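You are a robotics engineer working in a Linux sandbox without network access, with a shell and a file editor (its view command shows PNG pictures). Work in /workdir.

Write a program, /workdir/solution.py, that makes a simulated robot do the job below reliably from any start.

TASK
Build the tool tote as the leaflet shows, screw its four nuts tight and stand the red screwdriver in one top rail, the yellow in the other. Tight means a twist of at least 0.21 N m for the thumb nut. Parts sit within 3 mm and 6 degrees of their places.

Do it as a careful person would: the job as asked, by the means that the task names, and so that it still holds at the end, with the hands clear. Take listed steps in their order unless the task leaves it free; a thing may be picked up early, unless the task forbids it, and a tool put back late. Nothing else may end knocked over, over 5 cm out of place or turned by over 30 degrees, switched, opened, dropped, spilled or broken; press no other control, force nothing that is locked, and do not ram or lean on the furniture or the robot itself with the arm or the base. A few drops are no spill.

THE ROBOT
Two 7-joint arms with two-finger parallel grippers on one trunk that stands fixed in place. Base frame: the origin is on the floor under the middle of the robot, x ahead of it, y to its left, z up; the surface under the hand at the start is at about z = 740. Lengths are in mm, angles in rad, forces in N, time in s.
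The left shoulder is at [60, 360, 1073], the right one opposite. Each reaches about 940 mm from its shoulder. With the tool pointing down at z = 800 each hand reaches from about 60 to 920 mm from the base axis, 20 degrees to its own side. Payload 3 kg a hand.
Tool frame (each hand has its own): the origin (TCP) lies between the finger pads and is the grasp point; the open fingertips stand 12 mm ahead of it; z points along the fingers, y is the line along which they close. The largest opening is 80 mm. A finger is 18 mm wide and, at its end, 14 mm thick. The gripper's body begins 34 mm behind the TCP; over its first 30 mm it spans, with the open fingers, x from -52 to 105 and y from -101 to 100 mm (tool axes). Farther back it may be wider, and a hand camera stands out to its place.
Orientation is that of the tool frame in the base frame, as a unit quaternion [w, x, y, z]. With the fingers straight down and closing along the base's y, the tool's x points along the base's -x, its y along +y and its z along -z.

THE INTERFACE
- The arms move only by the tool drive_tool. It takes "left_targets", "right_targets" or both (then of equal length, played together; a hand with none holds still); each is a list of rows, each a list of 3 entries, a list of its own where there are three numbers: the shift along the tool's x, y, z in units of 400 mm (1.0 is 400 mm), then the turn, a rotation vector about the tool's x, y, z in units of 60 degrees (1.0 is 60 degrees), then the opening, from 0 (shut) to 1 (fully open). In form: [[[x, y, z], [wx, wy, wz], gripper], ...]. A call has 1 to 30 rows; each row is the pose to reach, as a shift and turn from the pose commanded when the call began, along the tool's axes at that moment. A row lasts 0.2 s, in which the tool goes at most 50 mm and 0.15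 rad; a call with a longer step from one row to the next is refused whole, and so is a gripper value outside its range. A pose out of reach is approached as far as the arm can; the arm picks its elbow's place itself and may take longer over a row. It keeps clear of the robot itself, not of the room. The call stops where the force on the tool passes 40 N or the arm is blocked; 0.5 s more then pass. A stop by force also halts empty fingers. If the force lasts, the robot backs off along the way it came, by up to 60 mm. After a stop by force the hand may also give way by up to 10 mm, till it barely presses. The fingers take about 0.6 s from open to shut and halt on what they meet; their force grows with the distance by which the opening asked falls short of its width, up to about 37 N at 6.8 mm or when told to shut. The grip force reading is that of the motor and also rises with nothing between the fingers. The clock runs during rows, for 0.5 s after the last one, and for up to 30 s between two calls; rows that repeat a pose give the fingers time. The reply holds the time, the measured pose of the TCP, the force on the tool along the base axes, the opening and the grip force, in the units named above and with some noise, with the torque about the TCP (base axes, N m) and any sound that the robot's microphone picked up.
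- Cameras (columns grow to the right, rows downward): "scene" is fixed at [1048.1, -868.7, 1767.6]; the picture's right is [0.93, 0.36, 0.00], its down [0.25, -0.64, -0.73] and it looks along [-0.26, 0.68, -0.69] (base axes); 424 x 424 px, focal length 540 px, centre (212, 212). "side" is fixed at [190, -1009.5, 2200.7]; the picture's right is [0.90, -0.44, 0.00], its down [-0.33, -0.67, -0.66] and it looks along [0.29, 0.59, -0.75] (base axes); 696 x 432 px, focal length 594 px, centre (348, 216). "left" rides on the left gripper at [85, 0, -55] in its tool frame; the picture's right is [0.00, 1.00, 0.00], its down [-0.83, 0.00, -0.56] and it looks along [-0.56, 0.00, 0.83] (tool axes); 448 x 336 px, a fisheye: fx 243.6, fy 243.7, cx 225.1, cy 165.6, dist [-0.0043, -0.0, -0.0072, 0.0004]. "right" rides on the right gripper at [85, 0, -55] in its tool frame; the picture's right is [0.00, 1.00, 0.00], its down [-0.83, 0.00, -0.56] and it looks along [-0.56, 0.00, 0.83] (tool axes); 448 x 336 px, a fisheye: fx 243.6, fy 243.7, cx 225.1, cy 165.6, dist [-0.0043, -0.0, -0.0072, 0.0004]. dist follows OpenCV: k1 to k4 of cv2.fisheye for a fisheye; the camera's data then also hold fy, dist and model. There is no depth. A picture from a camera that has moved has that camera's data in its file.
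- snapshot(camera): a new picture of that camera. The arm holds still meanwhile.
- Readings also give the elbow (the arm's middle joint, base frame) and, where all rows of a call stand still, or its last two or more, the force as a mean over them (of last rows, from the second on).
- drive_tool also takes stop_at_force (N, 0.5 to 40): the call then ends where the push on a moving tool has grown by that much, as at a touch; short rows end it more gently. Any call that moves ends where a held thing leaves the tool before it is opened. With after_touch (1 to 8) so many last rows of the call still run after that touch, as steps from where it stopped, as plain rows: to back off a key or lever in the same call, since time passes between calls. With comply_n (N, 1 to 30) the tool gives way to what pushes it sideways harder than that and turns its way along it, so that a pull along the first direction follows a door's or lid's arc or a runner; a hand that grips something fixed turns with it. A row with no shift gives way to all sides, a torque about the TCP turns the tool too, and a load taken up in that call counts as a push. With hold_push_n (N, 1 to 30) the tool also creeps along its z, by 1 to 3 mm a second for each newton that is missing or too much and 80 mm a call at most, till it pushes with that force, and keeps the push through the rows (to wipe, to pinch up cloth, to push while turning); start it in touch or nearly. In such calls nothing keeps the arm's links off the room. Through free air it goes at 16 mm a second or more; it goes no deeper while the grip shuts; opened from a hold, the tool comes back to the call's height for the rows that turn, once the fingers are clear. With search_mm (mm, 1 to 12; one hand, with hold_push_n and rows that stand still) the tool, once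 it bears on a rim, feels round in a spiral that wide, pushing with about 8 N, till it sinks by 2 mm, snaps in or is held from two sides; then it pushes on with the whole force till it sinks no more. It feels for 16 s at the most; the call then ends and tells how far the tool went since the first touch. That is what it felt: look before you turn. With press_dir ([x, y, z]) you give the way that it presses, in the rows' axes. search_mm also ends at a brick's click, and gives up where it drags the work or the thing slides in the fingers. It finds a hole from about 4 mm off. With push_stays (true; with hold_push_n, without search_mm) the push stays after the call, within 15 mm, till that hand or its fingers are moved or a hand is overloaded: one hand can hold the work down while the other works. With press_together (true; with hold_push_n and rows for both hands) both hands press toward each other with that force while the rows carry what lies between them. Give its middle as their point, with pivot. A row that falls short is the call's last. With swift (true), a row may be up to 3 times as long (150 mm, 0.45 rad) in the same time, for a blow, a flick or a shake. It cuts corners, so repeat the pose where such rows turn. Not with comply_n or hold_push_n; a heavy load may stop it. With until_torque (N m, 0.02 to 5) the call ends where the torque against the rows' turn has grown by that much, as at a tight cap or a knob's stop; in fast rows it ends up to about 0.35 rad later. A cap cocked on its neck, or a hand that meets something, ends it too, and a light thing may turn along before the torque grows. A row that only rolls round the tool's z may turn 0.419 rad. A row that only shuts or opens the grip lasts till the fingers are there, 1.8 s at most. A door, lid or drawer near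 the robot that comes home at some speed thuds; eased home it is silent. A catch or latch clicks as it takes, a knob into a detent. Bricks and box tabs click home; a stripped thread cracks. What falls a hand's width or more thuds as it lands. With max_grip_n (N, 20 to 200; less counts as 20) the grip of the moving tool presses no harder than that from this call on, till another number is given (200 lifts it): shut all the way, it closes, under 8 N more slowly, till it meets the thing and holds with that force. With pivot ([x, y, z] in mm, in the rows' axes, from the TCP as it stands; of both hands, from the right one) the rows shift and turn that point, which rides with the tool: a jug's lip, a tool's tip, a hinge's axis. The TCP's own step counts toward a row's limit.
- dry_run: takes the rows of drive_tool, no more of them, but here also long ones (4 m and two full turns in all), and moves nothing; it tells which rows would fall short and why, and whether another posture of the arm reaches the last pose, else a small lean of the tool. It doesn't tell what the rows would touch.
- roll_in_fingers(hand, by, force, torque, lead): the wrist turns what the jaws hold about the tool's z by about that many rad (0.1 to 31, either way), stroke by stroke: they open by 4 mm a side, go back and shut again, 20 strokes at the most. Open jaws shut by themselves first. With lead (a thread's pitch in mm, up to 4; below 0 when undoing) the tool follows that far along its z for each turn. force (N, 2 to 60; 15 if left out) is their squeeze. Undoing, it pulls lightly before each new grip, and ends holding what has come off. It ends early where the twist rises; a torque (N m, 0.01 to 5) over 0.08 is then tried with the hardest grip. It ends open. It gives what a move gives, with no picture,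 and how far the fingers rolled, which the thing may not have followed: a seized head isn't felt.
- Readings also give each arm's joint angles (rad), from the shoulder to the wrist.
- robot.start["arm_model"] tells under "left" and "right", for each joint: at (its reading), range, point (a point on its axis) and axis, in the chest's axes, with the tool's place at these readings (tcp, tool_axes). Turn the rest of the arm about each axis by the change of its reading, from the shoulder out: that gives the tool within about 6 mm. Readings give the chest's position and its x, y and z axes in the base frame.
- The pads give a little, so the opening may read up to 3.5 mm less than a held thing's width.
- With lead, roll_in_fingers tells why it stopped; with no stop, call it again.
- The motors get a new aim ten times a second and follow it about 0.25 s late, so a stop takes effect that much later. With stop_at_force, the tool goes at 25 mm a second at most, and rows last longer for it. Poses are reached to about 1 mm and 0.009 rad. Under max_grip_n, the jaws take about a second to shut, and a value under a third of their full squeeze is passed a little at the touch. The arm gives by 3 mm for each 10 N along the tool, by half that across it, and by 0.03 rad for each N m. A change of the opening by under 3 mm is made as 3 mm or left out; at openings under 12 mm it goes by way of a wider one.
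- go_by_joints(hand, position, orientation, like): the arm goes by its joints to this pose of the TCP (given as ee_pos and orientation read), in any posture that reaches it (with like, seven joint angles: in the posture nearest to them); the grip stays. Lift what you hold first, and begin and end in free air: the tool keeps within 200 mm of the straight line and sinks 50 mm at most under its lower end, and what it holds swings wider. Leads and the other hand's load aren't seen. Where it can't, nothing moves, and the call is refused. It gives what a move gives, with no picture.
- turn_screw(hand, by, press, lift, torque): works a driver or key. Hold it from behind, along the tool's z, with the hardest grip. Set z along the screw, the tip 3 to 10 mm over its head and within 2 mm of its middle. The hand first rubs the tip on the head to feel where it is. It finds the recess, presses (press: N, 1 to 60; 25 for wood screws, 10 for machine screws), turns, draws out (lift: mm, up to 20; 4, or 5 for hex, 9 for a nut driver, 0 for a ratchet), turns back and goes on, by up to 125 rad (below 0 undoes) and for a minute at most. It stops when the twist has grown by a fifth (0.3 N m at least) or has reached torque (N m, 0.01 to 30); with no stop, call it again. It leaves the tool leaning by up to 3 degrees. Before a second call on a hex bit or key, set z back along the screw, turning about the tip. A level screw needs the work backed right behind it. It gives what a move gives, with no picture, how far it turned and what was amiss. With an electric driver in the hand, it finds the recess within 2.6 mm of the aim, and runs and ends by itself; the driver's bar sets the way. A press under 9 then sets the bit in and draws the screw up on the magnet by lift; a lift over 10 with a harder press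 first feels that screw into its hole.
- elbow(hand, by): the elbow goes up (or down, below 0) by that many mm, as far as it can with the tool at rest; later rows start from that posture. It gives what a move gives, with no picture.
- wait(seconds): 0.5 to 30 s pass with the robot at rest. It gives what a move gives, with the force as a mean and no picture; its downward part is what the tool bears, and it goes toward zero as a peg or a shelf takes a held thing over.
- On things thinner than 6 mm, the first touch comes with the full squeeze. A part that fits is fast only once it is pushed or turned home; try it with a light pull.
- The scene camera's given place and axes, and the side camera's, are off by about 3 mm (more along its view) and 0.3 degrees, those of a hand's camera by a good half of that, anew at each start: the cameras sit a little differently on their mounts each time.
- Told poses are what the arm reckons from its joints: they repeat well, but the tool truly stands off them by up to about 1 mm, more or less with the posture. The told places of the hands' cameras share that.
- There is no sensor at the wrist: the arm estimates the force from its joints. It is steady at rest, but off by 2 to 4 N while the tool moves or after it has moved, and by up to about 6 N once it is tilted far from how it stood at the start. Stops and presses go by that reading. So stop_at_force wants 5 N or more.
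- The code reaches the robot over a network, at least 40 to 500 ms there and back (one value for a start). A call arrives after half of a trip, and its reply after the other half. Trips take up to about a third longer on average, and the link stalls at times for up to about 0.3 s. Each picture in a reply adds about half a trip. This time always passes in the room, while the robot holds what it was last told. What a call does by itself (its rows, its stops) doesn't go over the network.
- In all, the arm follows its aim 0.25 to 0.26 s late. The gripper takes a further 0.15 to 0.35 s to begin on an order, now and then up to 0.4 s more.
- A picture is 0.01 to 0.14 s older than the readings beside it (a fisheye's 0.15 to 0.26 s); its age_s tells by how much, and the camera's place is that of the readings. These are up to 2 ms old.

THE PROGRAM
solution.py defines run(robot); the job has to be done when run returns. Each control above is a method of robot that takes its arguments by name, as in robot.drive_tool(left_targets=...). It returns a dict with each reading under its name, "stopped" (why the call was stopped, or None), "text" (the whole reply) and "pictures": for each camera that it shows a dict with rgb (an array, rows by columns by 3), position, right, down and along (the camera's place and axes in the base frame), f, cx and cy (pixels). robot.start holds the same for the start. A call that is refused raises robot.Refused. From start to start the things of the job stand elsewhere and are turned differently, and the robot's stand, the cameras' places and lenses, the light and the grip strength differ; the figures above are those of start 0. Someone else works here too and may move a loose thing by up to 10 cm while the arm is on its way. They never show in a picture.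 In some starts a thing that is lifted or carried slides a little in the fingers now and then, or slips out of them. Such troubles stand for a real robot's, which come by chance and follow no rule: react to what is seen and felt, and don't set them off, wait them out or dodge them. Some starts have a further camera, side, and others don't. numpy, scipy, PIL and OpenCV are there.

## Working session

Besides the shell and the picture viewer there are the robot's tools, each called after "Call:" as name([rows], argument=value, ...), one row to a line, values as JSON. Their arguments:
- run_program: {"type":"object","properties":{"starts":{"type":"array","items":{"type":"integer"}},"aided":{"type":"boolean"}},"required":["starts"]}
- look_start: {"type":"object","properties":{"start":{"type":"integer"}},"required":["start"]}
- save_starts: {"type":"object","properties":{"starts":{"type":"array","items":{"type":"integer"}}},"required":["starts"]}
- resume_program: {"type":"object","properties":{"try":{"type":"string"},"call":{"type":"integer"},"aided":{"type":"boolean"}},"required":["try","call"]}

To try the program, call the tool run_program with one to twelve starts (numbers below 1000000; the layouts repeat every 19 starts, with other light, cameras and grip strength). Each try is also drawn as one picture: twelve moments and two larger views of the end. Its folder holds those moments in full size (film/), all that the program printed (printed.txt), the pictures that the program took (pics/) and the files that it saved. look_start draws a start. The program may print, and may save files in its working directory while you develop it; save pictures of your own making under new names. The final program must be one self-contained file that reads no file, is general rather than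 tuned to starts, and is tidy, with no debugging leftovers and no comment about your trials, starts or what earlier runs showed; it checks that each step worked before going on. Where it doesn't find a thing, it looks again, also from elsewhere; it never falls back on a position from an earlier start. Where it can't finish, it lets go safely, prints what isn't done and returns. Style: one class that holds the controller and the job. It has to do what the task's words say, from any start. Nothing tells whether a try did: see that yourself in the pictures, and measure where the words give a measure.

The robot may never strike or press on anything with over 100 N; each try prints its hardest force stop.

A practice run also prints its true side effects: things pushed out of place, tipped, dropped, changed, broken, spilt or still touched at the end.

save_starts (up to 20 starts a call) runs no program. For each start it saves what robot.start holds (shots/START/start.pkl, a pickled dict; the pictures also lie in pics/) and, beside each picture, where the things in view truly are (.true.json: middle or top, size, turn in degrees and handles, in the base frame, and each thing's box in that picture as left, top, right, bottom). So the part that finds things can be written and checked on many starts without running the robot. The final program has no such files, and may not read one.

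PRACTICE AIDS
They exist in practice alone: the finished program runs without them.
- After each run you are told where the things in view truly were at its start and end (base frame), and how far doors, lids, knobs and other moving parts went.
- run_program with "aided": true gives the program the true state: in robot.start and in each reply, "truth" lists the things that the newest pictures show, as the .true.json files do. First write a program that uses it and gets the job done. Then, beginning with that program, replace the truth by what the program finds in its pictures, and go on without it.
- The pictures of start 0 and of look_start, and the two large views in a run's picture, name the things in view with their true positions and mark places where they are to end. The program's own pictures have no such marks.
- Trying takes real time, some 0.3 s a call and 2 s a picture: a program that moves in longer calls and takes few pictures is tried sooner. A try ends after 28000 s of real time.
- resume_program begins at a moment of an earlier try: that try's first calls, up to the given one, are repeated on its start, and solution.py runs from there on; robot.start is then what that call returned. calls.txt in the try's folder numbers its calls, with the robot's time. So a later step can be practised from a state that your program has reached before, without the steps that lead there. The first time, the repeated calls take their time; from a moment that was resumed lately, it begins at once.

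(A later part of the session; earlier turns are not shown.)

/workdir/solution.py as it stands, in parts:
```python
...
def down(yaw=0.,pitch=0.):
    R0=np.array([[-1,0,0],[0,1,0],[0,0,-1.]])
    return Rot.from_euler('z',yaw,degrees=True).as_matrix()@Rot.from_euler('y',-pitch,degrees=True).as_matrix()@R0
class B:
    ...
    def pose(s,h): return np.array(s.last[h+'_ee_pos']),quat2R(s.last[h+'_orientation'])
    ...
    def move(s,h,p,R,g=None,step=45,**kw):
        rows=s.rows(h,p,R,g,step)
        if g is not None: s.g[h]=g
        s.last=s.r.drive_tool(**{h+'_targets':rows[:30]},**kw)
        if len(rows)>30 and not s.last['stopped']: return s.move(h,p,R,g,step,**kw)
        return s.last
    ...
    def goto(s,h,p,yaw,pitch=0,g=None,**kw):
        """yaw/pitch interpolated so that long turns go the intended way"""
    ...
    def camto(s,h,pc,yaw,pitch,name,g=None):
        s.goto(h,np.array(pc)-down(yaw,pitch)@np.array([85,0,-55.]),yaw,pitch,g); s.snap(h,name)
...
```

View /workdir/v/a1.png

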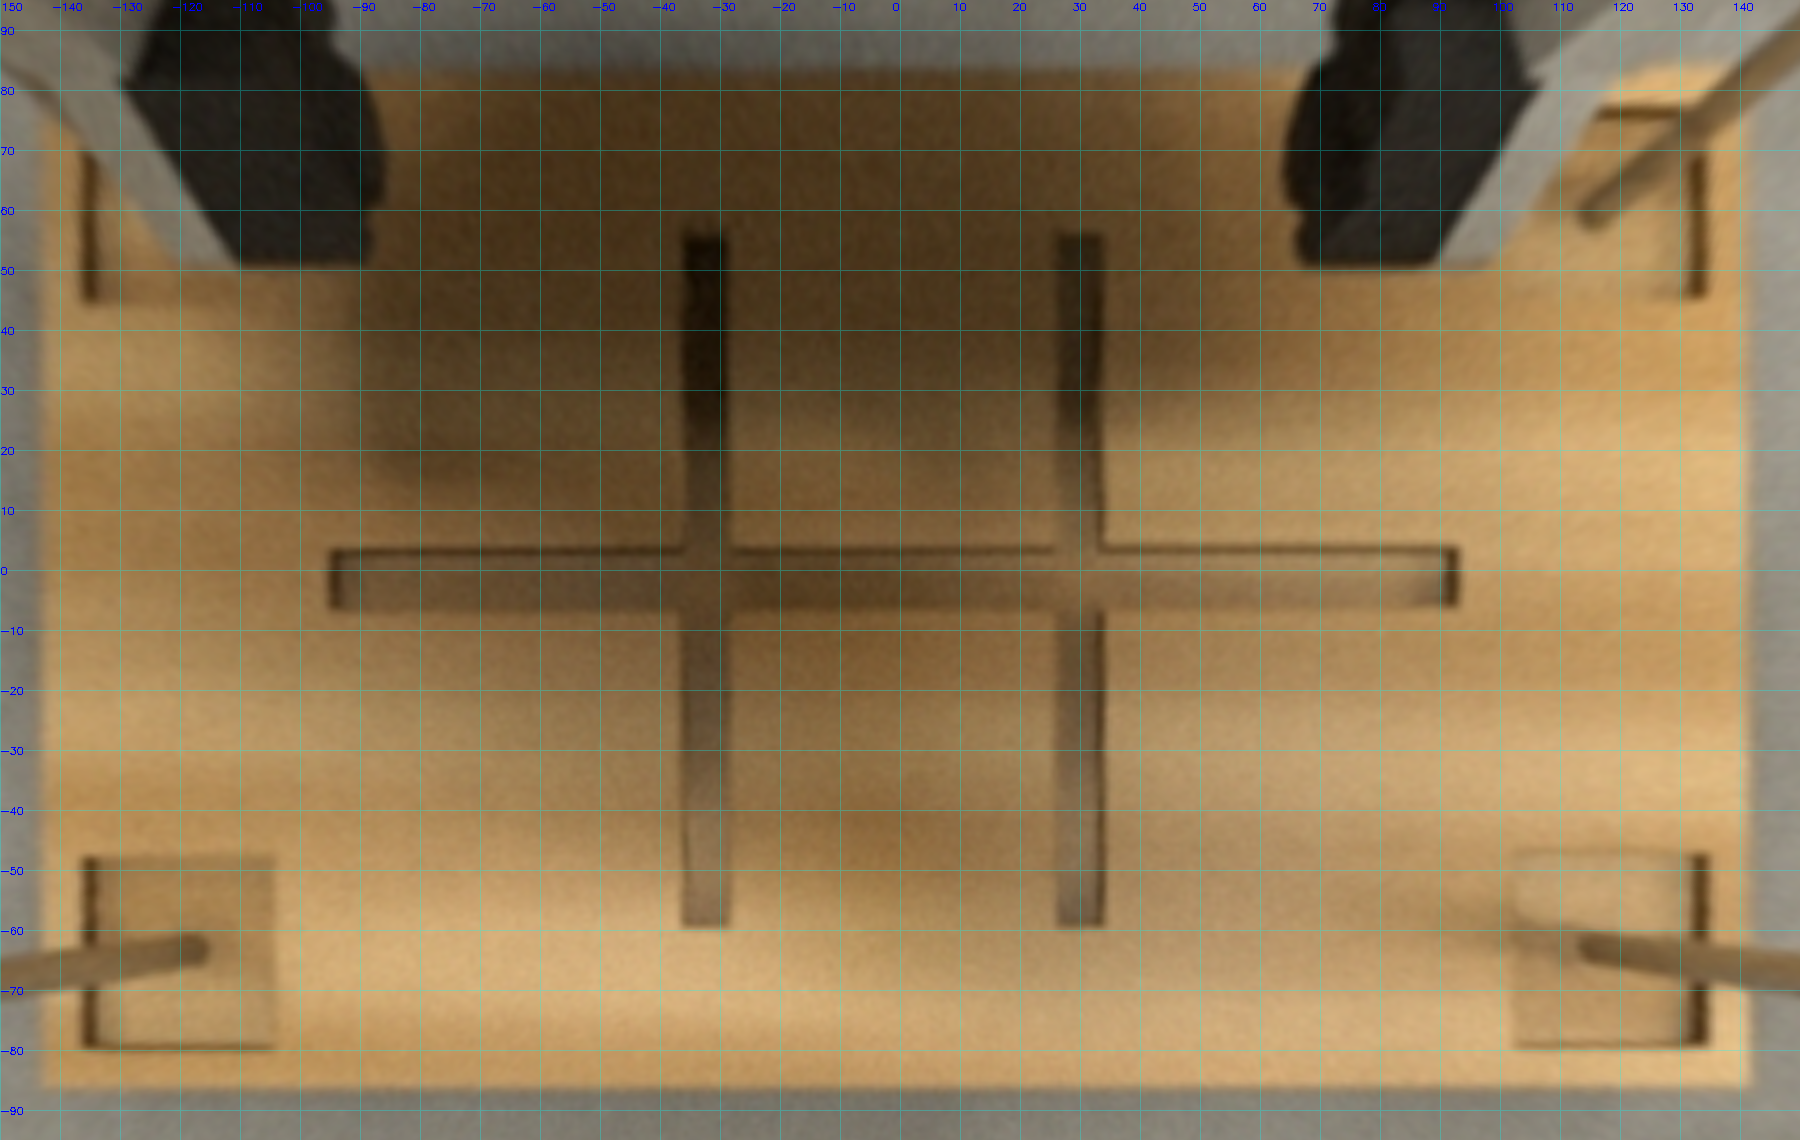

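View /workdir/v/a2.png

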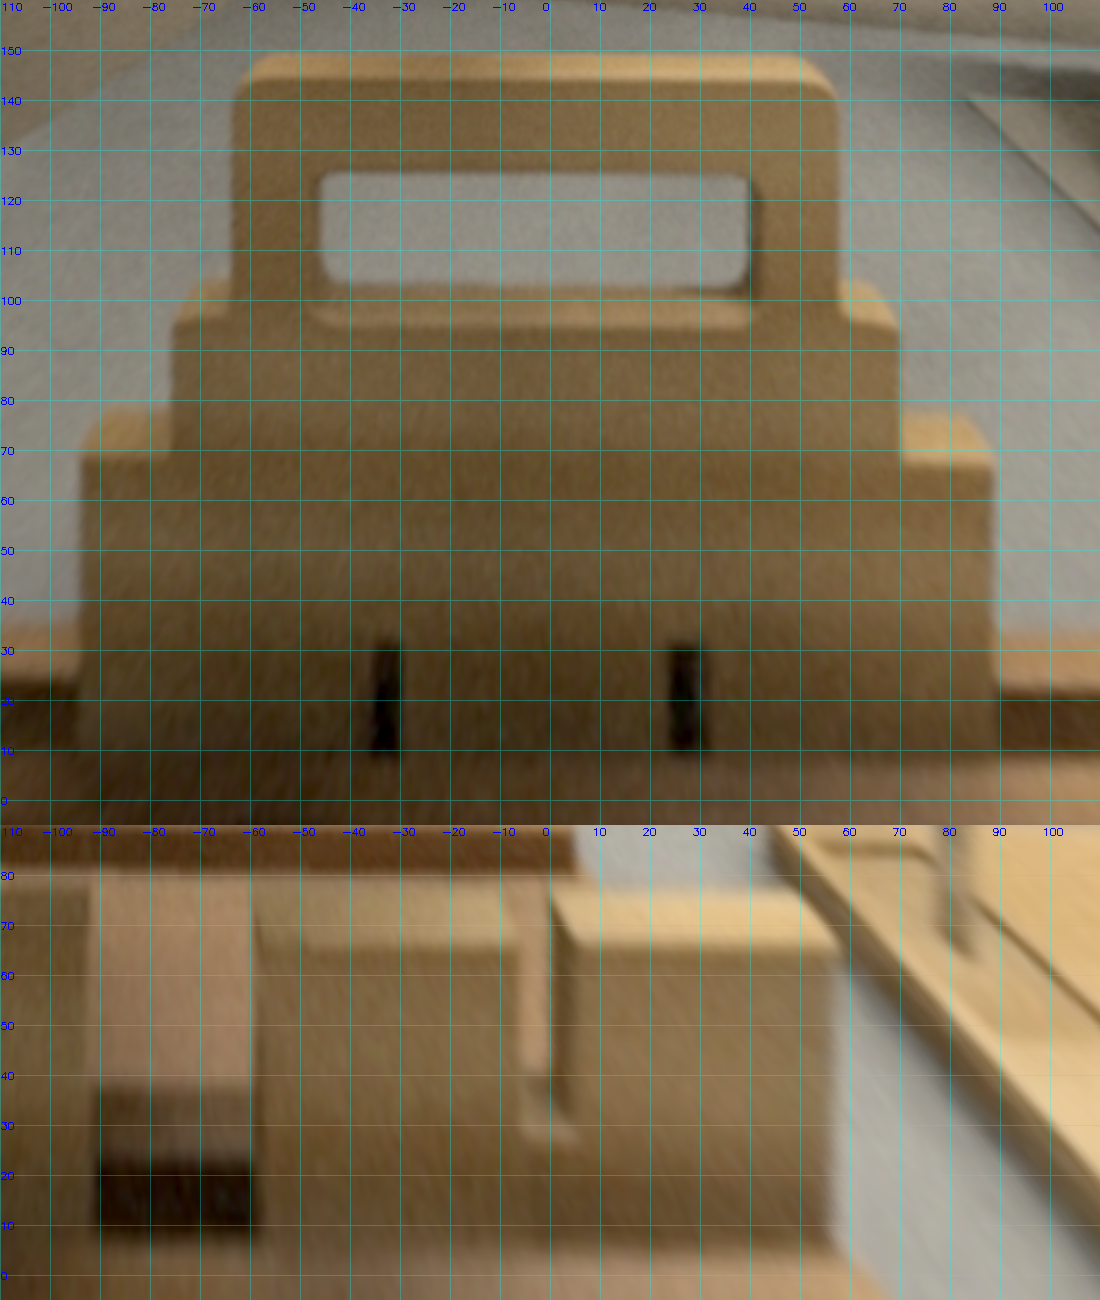

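View /workdir/v/a3.png

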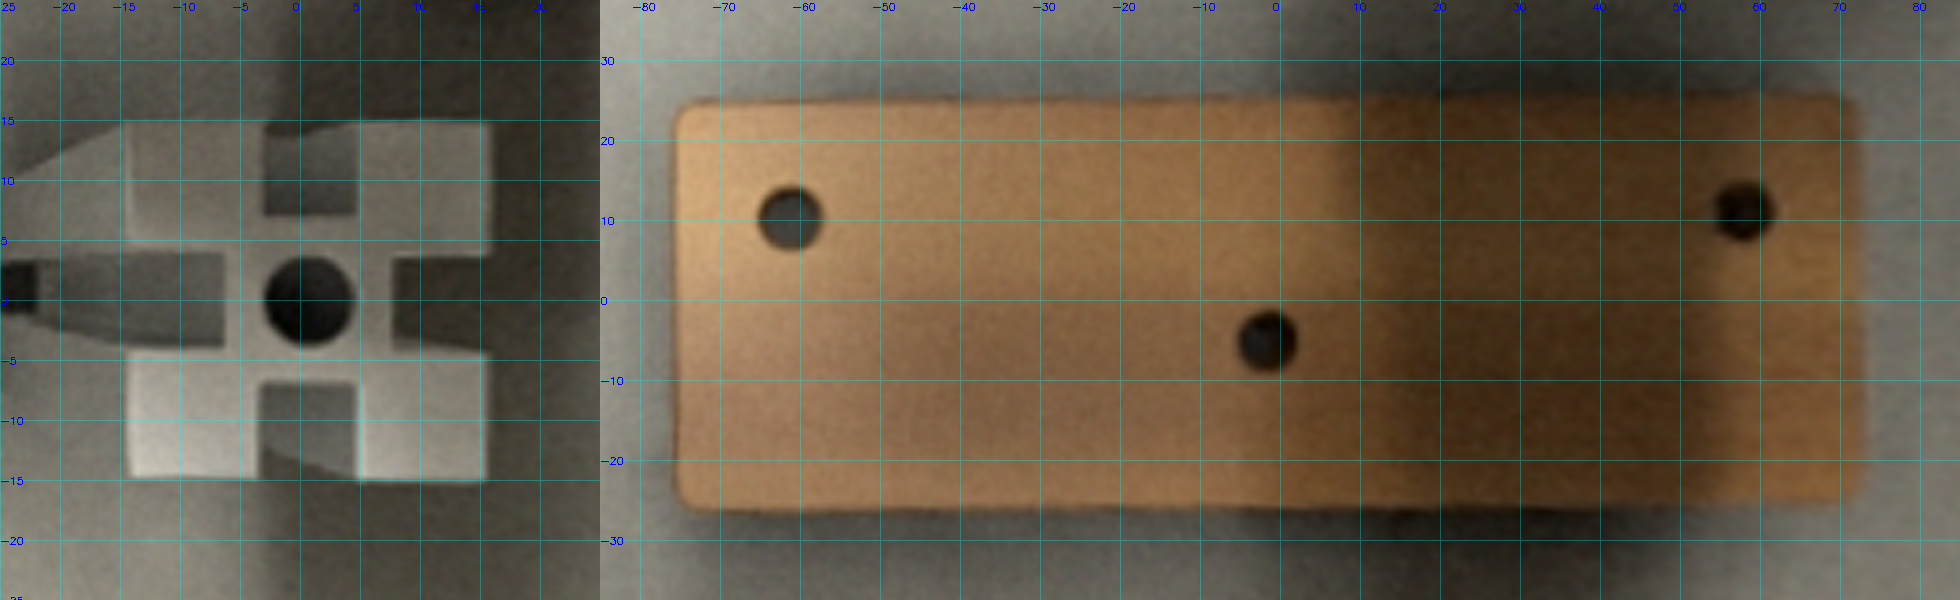

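```bash
cd /workdir && cat base.txt > solution.py; cat >> solution.py <<'EOF'
def run(robot):
    b=B(robot); t=time.time()
    b.goto('left',[500,450,1050],0)
    k=0
    for pc,yaw,pitch in [((640,-480,1075),0,-18),((640,-300,1075),0,-18),((620,-120,1075),0,-15),((560,-30,1075),15,-5),((540,-220,1075),0,0),((540,-400,1075),0,0)]:
        b.camto('right',pc,yaw,pitch,f'sv{k}'); k+=1
    b.goto('right',[500,-450,1050],0)
    for pc,yaw,pitch in [((640,500,1075),0,-18),((640,320,1075),0,-18),((620,140,1075),0,-15),((560,50,1075),-15,-5),((540,240,1075),0,0),((540,420,1075),0,0)]:
        b.camto('left',pc,yaw,pitch,f'sv{k}'); k+=1
    print('real',time.time()-t)
    h='right'; R=down(0,0)
    for p in ([600,-250,950],[680,-150,960],[680,-150,940],[682,-151,940]):
        for i in range(4):
            r=b.move(h,p,R); P,Rm=b.pose(h)
            print(i,(P-p).round(2),Rot.from_matrix(R.T@Rm).as_rotvec(degrees=True).round(2),r['right_wrist_force'],r['time_s'])
        r=robot.wait(seconds=1); b.last=r; print('  wait',(b.pose(h)[0]-p).round(2),r['right_wrist_force'])
    print('real',time.time()-t)
EOF
```

```text
(no output)
```

Call:
run_program(starts=[0,1,2,3,4,5,6,7,8,9], aided=true)

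```text
start 0: the program ran to its end; ended at 51 s after 46 calls; force stops 0; side effects: none; picture: runs/004_start0/film.png
truly, at the start (base frame, mm): tote floor middle [696.0, 125.0, 793.0], turned -81.0 degrees; slotted corner post middle [865.0, 174.0, 777.0], turned -139.0 degrees; slotted corner post middle [608.0, -67.0, 777.0], turned 81.0 degrees; slotted corner post middle [690.0, -371.0, 777.0], turned 4.0 degrees; slotted corner post middle [550.0, 5.0, 777.0], turned -50.0 degrees; long side board middle [723.0, 466.0, 781.0], turned -79.0 degrees; short end board middle [613.0, 373.0, 781.0], turned -79.0 degrees; notched divider middle [675.0, 383.0, 783.0], turned -79.0 degrees; long side board middle [785.0, 477.0, 781.0], turned -79.0 degrees; short end board middle [586.0, 511.0, 781.0], turned -79.0 degrees; notched divider middle [648.0, 525.0, 783.0], turned -79.0 degrees; handle board middle [847.0, 489.0, 820.0], turned -79.0 degrees; top rail middle [719.0, -100.0, 745.0], turned -82.0 degrees; short screwdriver middle [753.0, -293.0, 812.0], turned -61.0 degrees; top rail middle [877.0, -77.0, 745.0], turned 11.0 degrees; short screwdriver middle [710.0, -217.0, 812.0], turned -61.0 degrees
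truly, at the end (base frame, mm): tote floor middle [696.0, 125.0, 793.0], turned -81.0 degrees; slotted corner post middle [865.0, 174.0, 777.0], turned -139.0 degrees; slotted corner post middle [608.0, -67.0, 777.0], turned 81.0 degrees; slotted corner post middle [690.0, -371.0, 777.0], turned 4.0 degrees; slotted corner post middle [550.0, 5.0, 777.0], turned -50.0 degrees; long side board middle [723.0, 466.0, 781.0], turned -79.0 degrees; short end board middle [613.0, 373.0, 781.0], turned -79.0 degrees; notched divider middle [675.0, 383.0, 783.0], turned -79.0 degrees; long side board middle [785.0, 477.0, 781.0], turned -79.0 degrees; short end board middle [586.0, 511.0, 781.0], turned -79.0 degrees; notched divider middle [648.0, 525.0, 783.0], turned -79.0 degrees; handle board middle [847.0, 489.0, 820.0], turned -79.0 degrees; top rail middle [719.0, -100.0, 745.0], turned -82.0 degrees; short screwdriver middle [753.0, -293.0, 812.0], turned -61.0 degrees; top rail middle [877.0, -77.0, 745.0], turned 11.0 degrees; short screwdriver middle [710.0, -217.0, 812.0], turned -61.0 degrees
0 err [-0.7 -0.3  0.4] None F [2.2, -0.2, -0.9] w 79.9 0.1 t 1.4 []
right [ 703.8 -480.   996.4] 0 -18 err [-0.9  0.4  1.5] None F [-0.3, -0.5, 2.9] w 79.9 0.1 t 3.6 []
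right [ 703.8 -300.   996.4] 0 -18 err [ 1.2 -0.3 -1.5] None F [-1.0, -0.7, 1.3] w 79.9 0.0 t 5.4 []
right [ 687.9 -120.   999.9] 0 -15 err [ 0.7  0.2 -0.2] None F [0.1, -1.1, 1.7] w 79.9 0.1 t 7.4 []
right [ 637.2   -9.3 1012.8] 15 -5 err [ 0.4 -1.3  0.1] None F [0.1, -0.6, 1.0] w 79.9 0.0 t 8.9 []
right [ 625. -220. 1020.] 0 0 err [0.  1.2 0.1] None F [0.3, -0.9, 1.3] w 79.9 0.0 t 11.0 []
right [ 625. -400. 1020.] 0 0 err [-0.5  0.   1. ] None F [-0.5, 0.0, 0.7] w 79.9 0.0 t 13.0 []
right [ 500. -450. 1050.] 0 0 err [0.7 1.2 0.4] None F [0.0, -0.7, 1.0] w 79.9 0.1 t 15.5 []
left [703.8 500.  996.4] 0 -18 err [-0.   0.6  1. ] None F [-1.5, 0.7, -1.8] w 79.9 0.0 t 17.2 []
left [703.8 320.  996.4] 0 -18 err [-0.8  0.3 -2.4] None F [0.6, 2.7, -2.2] w 79.9 0.1 t 19.2 []
left [687.9 140.  999.9] 0 -15 err [1.2 0.1 1.4] None F [0.6, 2.5, -0.6] w 79.9 0.0 t 21.2 []
left [ 637.2   29.3 1012.8] -15 -5 err [-0.8 -0.3 -0.9] None F [0.3, 1.0, -1.4] w 79.9 0.0 t 22.8 []
left [ 625.  240. 1020.] 0 0 err [-0.8  0.4  0.3] None F [-0.2, -1.5, -1.0] w 79.9 0.1 t 24.8 []
left [ 625.  420. 1020.] 0 0 err [ 0.1 -0.3  1.2] None F [0.3, -0.4, -1.3] w 79.9 0.0 t 26.6 []
real 40.58817648887634
0 [-1.4 -1.6 -0.1] [0.   0.23 0.11] [0.3, 0.2, 0.1] 29.6
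1 [ 0.5  1.2 -0.4] [0.11 0.23 0.11] [-0.6, -1.0, 0.3] 31.3
2 [ 0.   0.  -0.2] [-0.11 -0.34 -0.46] [-0.6, -0.6, 0.1] 32.2
3 [-0.2  0.  -0.1] [0.11 0.23 0.11] [-0.3, -0.1, 0.1] 33.1
  wait [-0.1  0.   0. ] [-0.3, -0.3, -0.1]
0 [-0.1 -0.2  0.7] [0.11 0.23 0.23] [-0.3, -1.2, 0.8] 36.1
1 [ 0.1 -0.6 -0.3] [-0.23 -0.34 -0.34] [-0.1, 0.0, 0.3] 37.0
2 [-0.1  0.3 -0.4] [0.   0.11 0.23] [-0.8, 0.6, 0.9] 37.9
3 [-0.1  0.3  0.9] [0.   0.11 0.23] [-0.8, 0.1, 0.5] 38.8
  wait [-0.1  0.3  0.8] [-0.7, 0.1, 0.2]
0 [ 0.5 -0.2 -0.2] [-0.11  0.   -0.34] [-0.4, -0.1, 1.2] 41.4
1 [-0.8  0.2 -0.3] [ 0.34 -0.23  0.23] [0.2, -0.2, 0.7] 42.3
2 [0.3 0.1 0.4] [ 0.    0.   -0.34] [0.2, -0.1, 0.8] 43.2
3 [ 0.3  0.2 -0.4] [0.   0.   0.23] [-0.7, -0.1, 1.1] 44.1
  wait [ 0.4  0.2 -0.3] [-0.5, -0.1, 1.2]
0 [ 0.2 -0.5  0.7] [0.   0.   0.23] [-1.1, -0.6, 0.5] 46.7
1 [-0.1  0.5 -0.5] [ 0.    0.   -0.34] [-0.2, -0.6, 0.8] 47.6
2 [ 0.1 -0.5 -0.5] [0.   0.   0.34] [0.0, -0.5, 0.8] 48.5
3 [ 0.2 -0.4  0.6] [ 0.    0.   -0.34] [-0.4, -0.2, 0.4] 49.4
  wait [0.  0.5 0.5] [-1.0, -0.4, 0.7]
real 57.01947259902954

start 1: the program ran to its end; ended at 66 s after 46 calls; force stops 0; side effects: none; picture: runs/004_start1/film.png
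truly, at the start (base frame, mm): tote floor middle [730.0, 50.0, 793.0], turned -90.0 degrees; slotted corner post middle [873.0, -6.0, 777.0], turned -22.0 degrees; slotted corner post middle [588.0, -264.0, 777.0], turned 173.0 degrees; slotted corner post middle [605.0, -75.0, 777.0], turned 81.0 degrees; slotted corner post middle [824.0, -373.0, 777.0], turned 2.0 degrees; long side board middle [722.0, 360.0, 781.0], turned -99.0 degrees; short end board middle [586.0, 311.0, 781.0], turned -99.0 degrees; notched divider middle [648.0, 299.0, 783.0], turned -99.0 degrees; long side board middle [784.0, 350.0, 781.0], turned -99.0 degrees; short end board middle [609.0, 449.0, 781.0], turned -99.0 degrees; notched divider middle [671.0, 441.0, 783.0], turned -99.0 degrees; handle board middle [846.0, 340.0, 820.0], turned -99.0 degrees; top rail middle [757.0, -147.0, 745.0], turned -87.0 degrees; short screwdriver middle [942.0, -349.0, 812.0], turned -102.0 degrees; top rail middle [779.0, -276.0, 745.0], turned -93.0 degrees; short screwdriver middle [960.0, -264.0, 812.0], turned -102.0 degrees
truly, at the end (base frame, mm): tote floor middle [730.0, 50.0, 793.0], turned -90.0 degrees; slotted corner post middle [873.0, -6.0, 777.0], turned -22.0 degrees; slotted corner post middle [588.0, -264.0, 777.0], turned 173.0 degrees; slotted corner post middle [605.0, -75.0, 777.0], turned 81.0 degrees; slotted corner post middle [824.0, -373.0, 777.0], turned 2.0 degrees; long side board middle [722.0, 360.0, 781.0], turned -99.0 degrees; short end board middle [586.0, 311.0, 781.0], turned -99.0 degrees; notched divider middle [648.0, 299.0, 783.0], turned -99.0 degrees; long side board middle [784.0, 350.0, 781.0], turned -99.0 degrees; short end board middle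 [609.0, 449.0, 781.0], turned -99.0 degrees; notched divider middle [671.0, 441.0, 783.0], turned -99.0 degrees; handle board middle [846.0, 340.0, 820.0], turned -99.0 degrees; top rail middle [757.0, -147.0, 745.0], turned -87.0 degrees; short screwdriver middle [942.0, -349.0, 812.0], turned -102.0 degrees; top rail middle [779.0, -276.0, 745.0], turned -93.0 degrees; short screwdriver middle [960.0, -264.0, 812.0], turned -102.0 degrees
500.  450. 1050.] 0 0 err [-0.3 -0.1 -0.1] None F [0.9, 0.5, -1.0] w 80.0 0.0 t 2.1 []
right [ 703.8 -480.   996.4] 0 -18 err [-0.  -0.2  0.5] None F [-0.9, 3.1, 0.3] w 80.0 0.0 t 4.2 []
right [ 703.8 -300.   996.4] 0 -18 err [-0.6 -0.3 -1.1] None F [0.6, 0.2, -0.9] w 80.0 0.1 t 6.7 []
right [ 687.9 -120.   999.9] 0 -15 err [-0.8 -0.1  0.3] None F [-0.4, -0.9, 1.5] w 80.0 0.0 t 9.2 []
right [ 637.2   -9.3 1012.8] 15 -5 err [ 0.1  0.4 -0. ] None F [0.5, 2.3, 1.9] w 80.0 0.0 t 11.3 []
right [ 625. -220. 1020.] 0 0 err [0.2 0.2 0.2] None F [-0.5, 0.8, 1.7] w 80.0 0.1 t 13.8 []
right [ 625. -400. 1020.] 0 0 err [-0.7 -0.7  0.5] None F [0.0, 2.9, 2.4] w 80.0 0.0 t 16.3 []
right [ 500. -450. 1050.] 0 0 err [0.9 1.  0.4] None F [1.1, 1.9, 2.7] w 80.0 0.0 t 19.4 []
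left [703.8 500.  996.4] 0 -18 err [ 0.5 -0.1 -0.1] None F [-0.2, -1.1, -2.4] w 80.0 0.1 t 21.5 []
left [703.8 320.  996.4] 0 -18 err [-0.8  0.1  0.5] None F [0.8, -0.6, -1.1] w 80.0 0.1 t 23.8 []
left [687.9 140.  999.9] 0 -15 err [0.3 0.1 0.8] None F [0.3, 0.0, 1.0] w 80.0 0.1 t 26.3 []
left [ 637.2   29.3 1012.8] -15 -5 err [-0.4  0.8  0.6] None F [0.9, -0.4, -0.8] w 80.0 0.1 t 29.1 []
left [ 625.  240. 1020.] 0 0 err [-0.1 -1.5 -0.5] None F [0.1, 1.5, -1.5] w 80.0 0.1 t 32.4 []
left [ 625.  420. 1020.] 0 0 err [-0.8  0.1  1. ] None F [0.5, -0.2, -1.5] w 80.0 0.0 t 34.8 []
real 45.87196397781372
0 [-1.3 -0.8  1.4] [-0.11  0.    0.  ] [1.0, 2.1, 3.3] 38.3
1 [ 0.2  0.9 -0.4] [-0.11  0.    0.  ] [0.1, 1.5, 2.0] 40.1
2 [ 0.2  0.9 -0.4] [-0.11  0.    0.  ] [0.3, 1.3, 1.9] 41.3
3 [-0.4 -0.5 -0.3] [-0.11  0.    0.  ] [-0.7, 2.9, 1.2] 42.4
  wait [-0.4 -0.4 -0.3] [-0.8, 2.9, 1.2]
0 [-0.2 -1.   0.2] [0.46 0.   0.  ] [-0.4, 1.4, 3.0] 46.6
1 [ 0.5  0.9 -0.3] [0.   0.11 0.  ] [-0.7, 2.3, 0.3] 48.4
2 [-0.6  0.7  0.1] [0.   0.11 0.  ] [-1.5, 0.9, -0.4] 49.5
3 [-0.5 -0.1  0. ] [-0.11 -0.46  0.  ] [-1.0, 1.4, -0.3] 50.6
  wait [-0.5  0.   0. ] [-1.1, 1.4, -0.4]
0 [ 0.9 -0.7 -0.4] [0.   0.11 0.  ] [-0.6, 0.7, 1.8] 53.6
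1 [-0.2  0.7 -0.2] [0.   0.11 0.  ] [0.1, 0.0, 1.8] 54.7
2 [ 0.1 -0.8  0.8] [0.   0.11 0.  ] [0.5, 0.6, 0.7] 55.8
3 [-0.2  0.7 -0.4] [0.   0.11 0.  ] [0.5, 1.3, 1.5] 57.0
  wait [-0.1  0.6 -0.3] [0.4, 1.3, 1.5]
0 [-0.7 -0.5  0. ] [-0.11 -0.46  0.  ] [0.5, 1.3, 2.9] 60.0
1 [ 0.4  0.1 -0.4] [0.   0.11 0.  ] [0.3, 2.8, 1.1] 61.1
2 [ 0.3  0.1 -0.2] [0.   0.11 0.  ] [0.2, 2.9, 1.2] 62.2
3 [-0.2 -0.2  0.2] [0.   0.11 0.  ] [1.7, 0.8, -0.5] 63.5
  wait [-0.3 -0.2  0.2] [1.2, 1.2, -0.8]
real 65.92282891273499

start 2: the program ran to its end; ended at 67 s after 46 calls; force stops 0; side effects: none; picture: runs/004_start2/film.png
truly, at the start (base frame, mm): tote floor middle [815.0, 77.0, 793.0], turned 96.0 degrees; slotted corner post middle [652.0, 104.0, 777.0], turned 80.0 degrees; slotted corner post middle [610.0, 24.0, 777.0], turned 129.0 degrees; slotted corner post middle [650.0, -73.0, 777.0], turned -15.0 degrees; slotted corner post middle [638.0, -421.0, 777.0], turned 25.0 degrees; long side board middle [707.0, 398.0, 781.0], turned -81.0 degrees; short end board middle [593.0, 310.0, 781.0], turned -81.0 degrees; notched divider middle [656.0, 317.0, 783.0], turned -81.0 degrees; long side board middle [770.0, 408.0, 781.0], turned -81.0 degrees; short end board middle [572.0, 448.0, 781.0], turned -81.0 degrees; notched divider middle [634.0, 460.0, 783.0], turned -81.0 degrees; handle board middle [832.0, 417.0, 820.0], turned -81.0 degrees; top rail middle [665.0, -166.0, 745.0], turned 90.0 degrees; short screwdriver middle [876.0, -301.0, 812.0], turned -91.0 degrees; top rail middle [719.0, -238.0, 745.0], turned -91.0 degrees; short screwdriver middle [878.0, -213.0, 812.0], turned -91.0 degrees
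truly, at the end (base frame, mm): tote floor middle [815.0, 77.0, 793.0], turned 96.0 degrees; slotted corner post middle [652.0, 104.0, 777.0], turned 80.0 degrees; slotted corner post middle [610.0, 24.0, 777.0], turned 129.0 degrees; slotted corner post middle [650.0, -73.0, 777.0], turned -15.0 degrees; slotted corner post middle [638.0, -421.0, 777.0], turned 25.0 degrees; long side board middle [707.0, 398.0, 781.0], turned -81.0 degrees; short end board middle [593.0, 310.0, 781.0], turned -81.0 degrees; notched divider middle [656.0, 317.0, 783.0], turned -81.0 degrees; long side board middle [770.0, 408.0, 781.0], turned -81.0 degrees; short end board middle [572.0, 448.0, 781.0], turned -81.0 degrees; notched divider middle [634.0, 460.0, 783.0], turned -81.0 degrees; handle board middle [832.0, 417.0, 820.0], turned -81.0 degrees; top rail middle [665.0, -166.0, 745.0], turned 90.0 degrees; short screwdriver middle [876.0, -301.0, 812.0], turned -91.0 degrees; top rail middle [719.0, -238.0, 745.0], turned -91.0 degrees; short screwdriver middle [878.0, -213.0, 812.0], turned -91.0 degrees
0.5] None F [1.0, 0.0, -0.7] w 79.9 0.1 t 2.0 []
right [ 703.8 -480.   996.4] 0 -18 err [-0.3  0.1 -0.3] None F [-1.8, -2.4, -2.7] w 79.9 0.1 t 4.7 []
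right [ 703.8 -300.   996.4] 0 -18 err [ 1.  -0.5  0.2] None F [-1.2, 0.1, 0.2] w 79.9 0.1 t 7.3 []
right [ 687.9 -120.   999.9] 0 -15 err [ 1.1  0.2 -0.7] None F [-1.3, -1.3, -2.5] w 79.9 0.1 t 10.1 []
right [ 637.2   -9.3 1012.8] 15 -5 err [-1.   1.2  1.5] None F [-1.1, -0.1, -2.0] w 79.9 0.0 t 12.5 []
right [ 625. -220. 1020.] 0 0 err [ 0.2 -1.4 -0.4] None F [0.6, -2.1, 0.7] w 79.9 0.1 t 15.2 []
right [ 625. -400. 1020.] 0 0 err [-0.2  0.3  0. ] None F [0.9, 1.4, -1.5] w 79.9 0.0 t 18.0 []
right [ 500. -450. 1050.] 0 0 err [1.  0.1 0.4] None F [-0.9, 0.5, -3.2] w 79.9 0.0 t 20.6 []
left [703.8 500.  996.4] 0 -18 err [-0.8  0.6  0.1] None F [0.4, 2.6, 1.8] w 79.9 0.1 t 22.6 []
left [703.8 320.  996.4] 0 -18 err [ 0.1 -0.5 -0. ] None F [0.0, 2.2, -0.5] w 79.9 0.1 t 25.4 []
left [687.9 140.  999.9] 0 -15 err [0.7 0.4 1. ] None F [1.3, 2.5, 0.3] w 79.9 0.0 t 28.1 []
left [ 637.2   29.3 1012.8] -15 -5 err [-0.5 -0.4 -0.5] None F [1.2, 2.5, 0.7] w 79.9 0.0 t 30.4 []
left [ 625.  240. 1020.] 0 0 err [ 0.  -0.2 -1.2] None F [0.6, 1.6, -0.8] w 79.9 0.0 t 33.1 []
left [ 625.  420. 1020.] 0 0 err [-0.9 -0.4  0.5] None F [0.8, 1.4, 0.6] w 79.9 0.1 t 35.8 []
real 44.12914204597473
0 [ 0.  -0.1  1.1] [-0.11  0.    0.  ] [0.4, -0.1, -1.1] 39.6
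1 [ 0.3  0.2 -1. ] [-0.11  0.    0.  ] [-0.5, -0.1, -0.5] 41.5
2 [0.2 0.5 0.7] [-0.11  0.    0.  ] [-0.8, -0.3, -0.5] 42.7
3 [ 0.  -0.8 -0.5] [0.46 0.11 0.  ] [0.1, 0.5, -0.4] 43.9
  wait [ 0.  -0.8 -0.4] [0.1, 0.4, -0.6]
0 [0.2 0.5 0.5] [0.   0.23 0.  ] [-1.6, 0.1, -1.4] 47.5
1 [-0.3  0.7  0.5] [-0.11 -0.46  0.  ] [-1.0, -0.1, -2.1] 48.7
2 [-0.5 -0.7 -0.6] [-0.23  0.    0.  ] [-1.0, 0.4, -2.0] 49.9
3 [-0.1  0.2  0. ] [0.34 0.11 0.  ] [-1.6, -0.2, -2.3] 51.1
  wait [-0.1  0.3  0.2] [-1.8, -0.1, -2.2]
0 [-0.4 -0.3  0.1] [-0.23  0.    0.  ] [-0.9, -0.3, -0.8] 54.2
1 [ 0.8 -0.4  0.4] [-0.23  0.    0.  ] [-1.6, -0.6, -1.2] 55.4
2 [ 0.2  0.9 -0.7] [0.34 0.11 0.  ] [-1.2, -1.3, -0.8] 56.6
3 [-0.1 -0.4  0.4] [-0.23 -0.11  0.  ] [-0.9, -0.7, -2.2] 57.8
  wait [-0.1 -0.3  0.2] [-0.8, -0.7, -2.3]
0 [-0.6 -0.1  0.6] [0.34 0.   0.  ] [0.0, 0.4, -2.4] 61.0
1 [ 0.4  0.2 -0.9] [-0.23  0.    0.  ] [1.4, 0.3, -2.7] 62.2
2 [0.4 0.2 0.6] [-0.23 -0.11  0.  ] [1.6, 0.9, -2.0] 63.4
3 [-0.1 -0.3  0.1] [0.34 0.11 0.  ] [0.9, 1.8, -1.9] 64.5
  wait [-0.1 -0.4  0.1] [0.8, 1.8, -1.8]
real 70.86540579795837

start 3: the program ran to its end; ended at 48 s after 46 calls; force stops 0; side effects: none; picture: runs/004_start3/film.png
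truly, at the start (base frame, mm): tote floor middle [720.0, 44.0, 793.0], turned 175.0 degrees; slotted corner post middle [552.0, -130.0, 777.0], turned -17.0 degrees; slotted corner post middle [801.0, -295.0, 777.0], turned -92.0 degrees; slotted corner post middle [884.0, -86.0, 777.0], turned 32.0 degrees; slotted corner post middle [758.0, -88.0, 777.0], turned 106.0 degrees; long side board middle [722.0, 360.0, 781.0], turned -92.0 degrees; short end board middle [594.0, 294.0, 781.0], turned -92.0 degrees; notched divider middle [657.0, 290.0, 783.0], turned -92.0 degrees; long side board middle [785.0, 358.0, 781.0], turned -92.0 degrees; short end board middle [598.0, 434.0, 781.0], turned -92.0 degrees; notched divider middle [661.0, 434.0, 783.0], turned -92.0 degrees; handle board middle [848.0, 356.0, 820.0], turned -92.0 degrees; top rail middle [722.0, -150.0, 745.0], turned 91.0 degrees; short screwdriver middle [882.0, -384.0, 812.0], turned -92.0 degrees; top rail middle [746.0, -220.0, 745.0], turned -89.0 degrees; short screwdriver middle [886.0, -296.0, 812.0], turned -92.0 degrees
truly, at the end (base frame, mm): tote floor middle [720.0, 44.0, 793.0], turned 175.0 degrees; slotted corner post middle [552.0, -130.0, 777.0], turned -17.0 degrees; slotted corner post middle [801.0, -295.0, 777.0], turned -92.0 degrees; slotted corner post middle [884.0, -86.0, 777.0], turned 32.0 degrees; slotted corner post middle [758.0, -88.0, 777.0], turned 106.0 degrees; long side board middle [722.0, 360.0, 781.0], turned -92.0 degrees; short end board middle [594.0, 294.0, 781.0], turned -92.0 degrees; notched divider middle [657.0, 290.0, 783.0], turned -92.0 degrees; long side board middle [785.0, 358.0, 781.0], turned -92.0 degrees; short end board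 middle [598.0, 434.0, 781.0], turned -92.0 degrees; notched divider middle [661.0, 434.0, 783.0], turned -92.0 degrees; handle board middle [848.0, 356.0, 820.0], turned -92.0 degrees; top rail middle [722.0, -150.0, 745.0], turned 91.0 degrees; short screwdriver middle [882.0, -384.0, 812.0], turned -92.0 degrees; top rail middle [746.0, -220.0, 745.0], turned -89.0 degrees; short screwdriver middle [886.0, -296.0, 812.0], turned -92.0 degrees
 -0.5] None F [-0.3, -0.7, -0.5] w 79.9 0.1 t 1.8 []
right [ 703.8 -480.   996.4] 0 -18 err [-0.8  0.2 -0.3] None F [1.5, -0.8, 0.4] w 79.9 0.1 t 3.7 []
right [ 703.8 -300.   996.4] 0 -18 err [ 0.4 -0.6  0.8] None F [1.1, -2.2, 0.7] w 79.9 0.0 t 5.3 []
right [ 687.9 -120.   999.9] 0 -15 err [-0.7  0.1 -0.6] None F [2.2, -2.1, 1.7] w 79.9 0.1 t 7.1 []
right [ 637.2   -9.3 1012.8] 15 -5 err [ 0.  -0.2  0.9] None F [2.7, -1.7, -0.1] w 79.9 0.1 t 8.4 []
right [ 625. -220. 1020.] 0 0 err [-0.4 -0.3 -0.8] None F [0.6, -0.4, 0.2] w 79.9 0.0 t 10.3 []
right [ 625. -400. 1020.] 0 0 err [-1.   0.8  0.6] None F [1.4, -0.3, 0.0] w 79.9 0.2 t 11.8 []
right [ 500. -450. 1050.] 0 0 err [1.1 1.  0. ] None F [0.6, 0.4, 0.5] w 79.9 0.1 t 14.2 []
left [703.8 500.  996.4] 0 -18 err [-0.3  0.1  1.1] None F [-0.6, -2.3, 0.9] w 79.9 0.2 t 16.1 []
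left [703.8 320.  996.4] 0 -18 err [-0.1  0.1 -1.1] None F [0.3, 1.1, 0.6] w 79.9 0.1 t 17.9 []
left [687.9 140.  999.9] 0 -15 err [-0.2 -0.6  0.5] None F [0.4, 0.9, 0.7] w 79.9 0.1 t 19.6 []
left [ 637.2   29.3 1012.8] -15 -5 err [0.3 0.3 0.2] None F [-1.0, -0.5, -0.3] w 79.9 0.0 t 21.0 []
left [ 625.  240. 1020.] 0 0 err [ 0.5 -1.3 -0.8] None F [-0.1, -1.9, -0.1] w 79.9 0.0 t 23.5 []
left [ 625.  420. 1020.] 0 0 err [ 0.4  0.4 -1.3] None F [-0.5, -0.2, -0.4] w 79.9 0.0 t 25.6 []
real 36.832125186920166
0 [ 0.1 -2.1  0.2] [0.34 0.11 0.  ] [1.1, -1.8, -0.1] 28.3
1 [ 0.4  1.  -1. ] [-0.34 -0.23  0.  ] [1.2, -2.7, 0.4] 29.9
2 [-0.5 -0.1 -0.2] [0.23 0.11 0.57] [1.3, -2.5, 0.4] 30.7
3 [ 0.5 -0.1  0.3] [ 0.    0.23 -0.46] [1.5, -2.3, 0.2] 31.6
  wait [ 0.5 -0.2  0.4] [1.4, -2.4, 0.3]
0 [-0.2  0.6  0.1] [0.11 0.11 0.23] [1.1, -1.1, -1.3] 34.6
1 [-0.1 -0.5  0.4] [-0.11 -0.11  0.23] [0.9, -0.8, -1.1] 35.5
2 [-0.1 -0.5  0.5] [-0.11 -0.11 -0.34] [1.1, -0.9, -1.2] 36.3
3 [ 0.6  0.5 -0.7] [-0.11 -0.11  0.23] [0.9, -0.9, -0.8] 37.1
  wait [ 0.8  0.5 -0.5] [1.1, -0.8, -0.8]
0 [-0.8 -0.1  0. ] [ 0.    0.   -0.23] [1.6, -0.5, -0.8] 39.5
1 [ 0.1  0.1 -0.2] [ 0.    0.   -0.23] [1.8, -0.4, -0.9] 40.3
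2 [0.  0.3 0.7] [0.   0.   0.34] [1.7, -0.6, -0.7] 41.1
3 [ 0.4 -0.9 -0.5] [ 0.    0.   -0.23] [1.8, -0.1, -0.6] 41.9
  wait [ 0.4 -0.8 -0.4] [1.8, -0.1, -0.7]
0 [ 0.1  0.7 -0.1] [ 0.    0.   -0.23] [2.1, -0.2, -0.7] 44.3
1 [ 0.2 -0.6 -0.2] [0.   0.   0.34] [1.7, 0.0, -0.7] 45.1
2 [-0.2  0.7  1.1] [0.   0.   0.34] [1.4, 0.2, -0.6] 45.9
3 [ 0.  -0.5 -1.5] [ 0.    0.   -0.23] [0.9, 0.0, -0.6] 46.7
  wait [ 0.  -0.5 -1.3] [1.0, 0.0, -0.4]
real 57.06412100791931

start 4: the program ran to its end; ended at 46 s after 46 calls; force stops 0; side effects: none; picture: runs/004_start4/film.png
truly, at the start (base frame, mm): tote floor middle [754.0, 63.0, 793.0], turned 11.0 degrees; slotted corner post middle [576.0, -373.0, 777.0], turned -108.0 degrees; slotted corner post middle [716.0, -361.0, 777.0], turned -43.0 degrees; slotted corner post middle [604.0, -237.0, 777.0], turned 97.0 degrees; slotted corner post middle [808.0, -94.0, 777.0], turned 13.0 degrees; long side board middle [737.0, 348.0, 781.0], turned -99.0 degrees; short end board middle [602.0, 298.0, 781.0], turned -99.0 degrees; notched divider middle [664.0, 287.0, 783.0], turned -99.0 degrees; long side board middle [799.0, 338.0, 781.0], turned -99.0 degrees; short end board middle [623.0, 437.0, 781.0], turned -99.0 degrees; notched divider middle [686.0, 429.0, 783.0], turned -99.0 degrees; handle board middle [861.0, 329.0, 820.0], turned -99.0 degrees; top rail middle [555.0, -51.0, 745.0], turned -180.0 degrees; short screwdriver middle [858.0, -337.0, 812.0], turned -100.0 degrees; top rail middle [712.0, -220.0, 745.0], turned -135.0 degrees; short screwdriver middle [874.0, -250.0, 812.0], turned -100.0 degrees
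truly, at the end (base frame, mm): tote floor middle [754.0, 63.0, 793.0], turned 11.0 degrees; slotted corner post middle [576.0, -373.0, 777.0], turned -108.0 degrees; slotted corner post middle [716.0, -361.0, 777.0], turned -43.0 degrees; slotted corner post middle [604.0, -237.0, 777.0], turned 97.0 degrees; slotted corner post middle [808.0, -94.0, 777.0], turned 13.0 degrees; long side board middle [737.0, 348.0, 781.0], turned -99.0 degrees; short end board middle [602.0, 298.0, 781.0], turned -99.0 degrees; notched divider middle [664.0, 287.0, 783.0], turned -99.0 degrees; long side board middle [799.0, 338.0, 781.0], turned -99.0 degrees; short end board middle [623.0, 437.0, 781.0], turned -99.0 degrees; notched divider middle [686.0, 429.0, 783.0], turned -99.0 degrees; handle board middle [861.0, 329.0, 820.0], turned -99.0 degrees; top rail middle [555.0, -51.0, 745.0], turned -180.0 degrees; short screwdriver middle [858.0, -337.0, 812.0], turned -100.0 degrees; top rail middle [712.0, -220.0, 745.0], turned -135.0 degrees; short screwdriver middle [874.0, -250.0, 812.0], turned -100.0 degrees
4 0. ] None F [-0.4, -2.5, 1.1] w 79.9 0.1 t 1.8 []
right [ 703.8 -480.   996.4] 0 -18 err [-0.   0.2  0.8] None F [-0.9, 0.0, 0.2] w 79.9 0.0 t 3.9 []
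right [ 703.8 -300.   996.4] 0 -18 err [-0.8  0.6 -0.6] None F [0.1, -0.8, -0.3] w 79.9 0.1 t 5.7 []
right [ 687.9 -120.   999.9] 0 -15 err [ 0.5 -1.4  0.1] None F [0.6, -1.2, -0.5] w 79.9 0.1 t 7.3 []
right [ 637.2   -9.3 1012.8] 15 -5 err [ 0.  -0.3  0.6] None F [-0.8, -0.1, 0.1] w 79.9 0.0 t 9.4 []
right [ 625. -220. 1020.] 0 0 err [ 0.1 -0.4 -0.7] None F [-0.4, 0.5, -0.4] w 79.9 0.0 t 11.1 []
right [ 625. -400. 1020.] 0 0 err [-0.4  2.7  1. ] None F [-0.6, 0.4, 0.8] w 79.9 0.0 t 13.3 []
right [ 500. -450. 1050.] 0 0 err [-1.  -0.1  1.1] None F [-1.5, -0.4, 0.0] w 79.9 0.1 t 14.9 []
left [703.8 500.  996.4] 0 -18 err [-0.1  0.7  1.2] None F [-0.6, -0.8, 1.2] w 79.9 0.1 t 16.5 []
left [703.8 320.  996.4] 0 -18 err [ 0.3  0.2 -0.9] None F [-0.3, 0.2, 1.1] w 79.9 0.0 t 18.2 []
left [687.9 140.  999.9] 0 -15 err [-0.7 -0.6  0.9] None F [0.7, 0.6, 1.2] w 79.9 0.1 t 19.8 []
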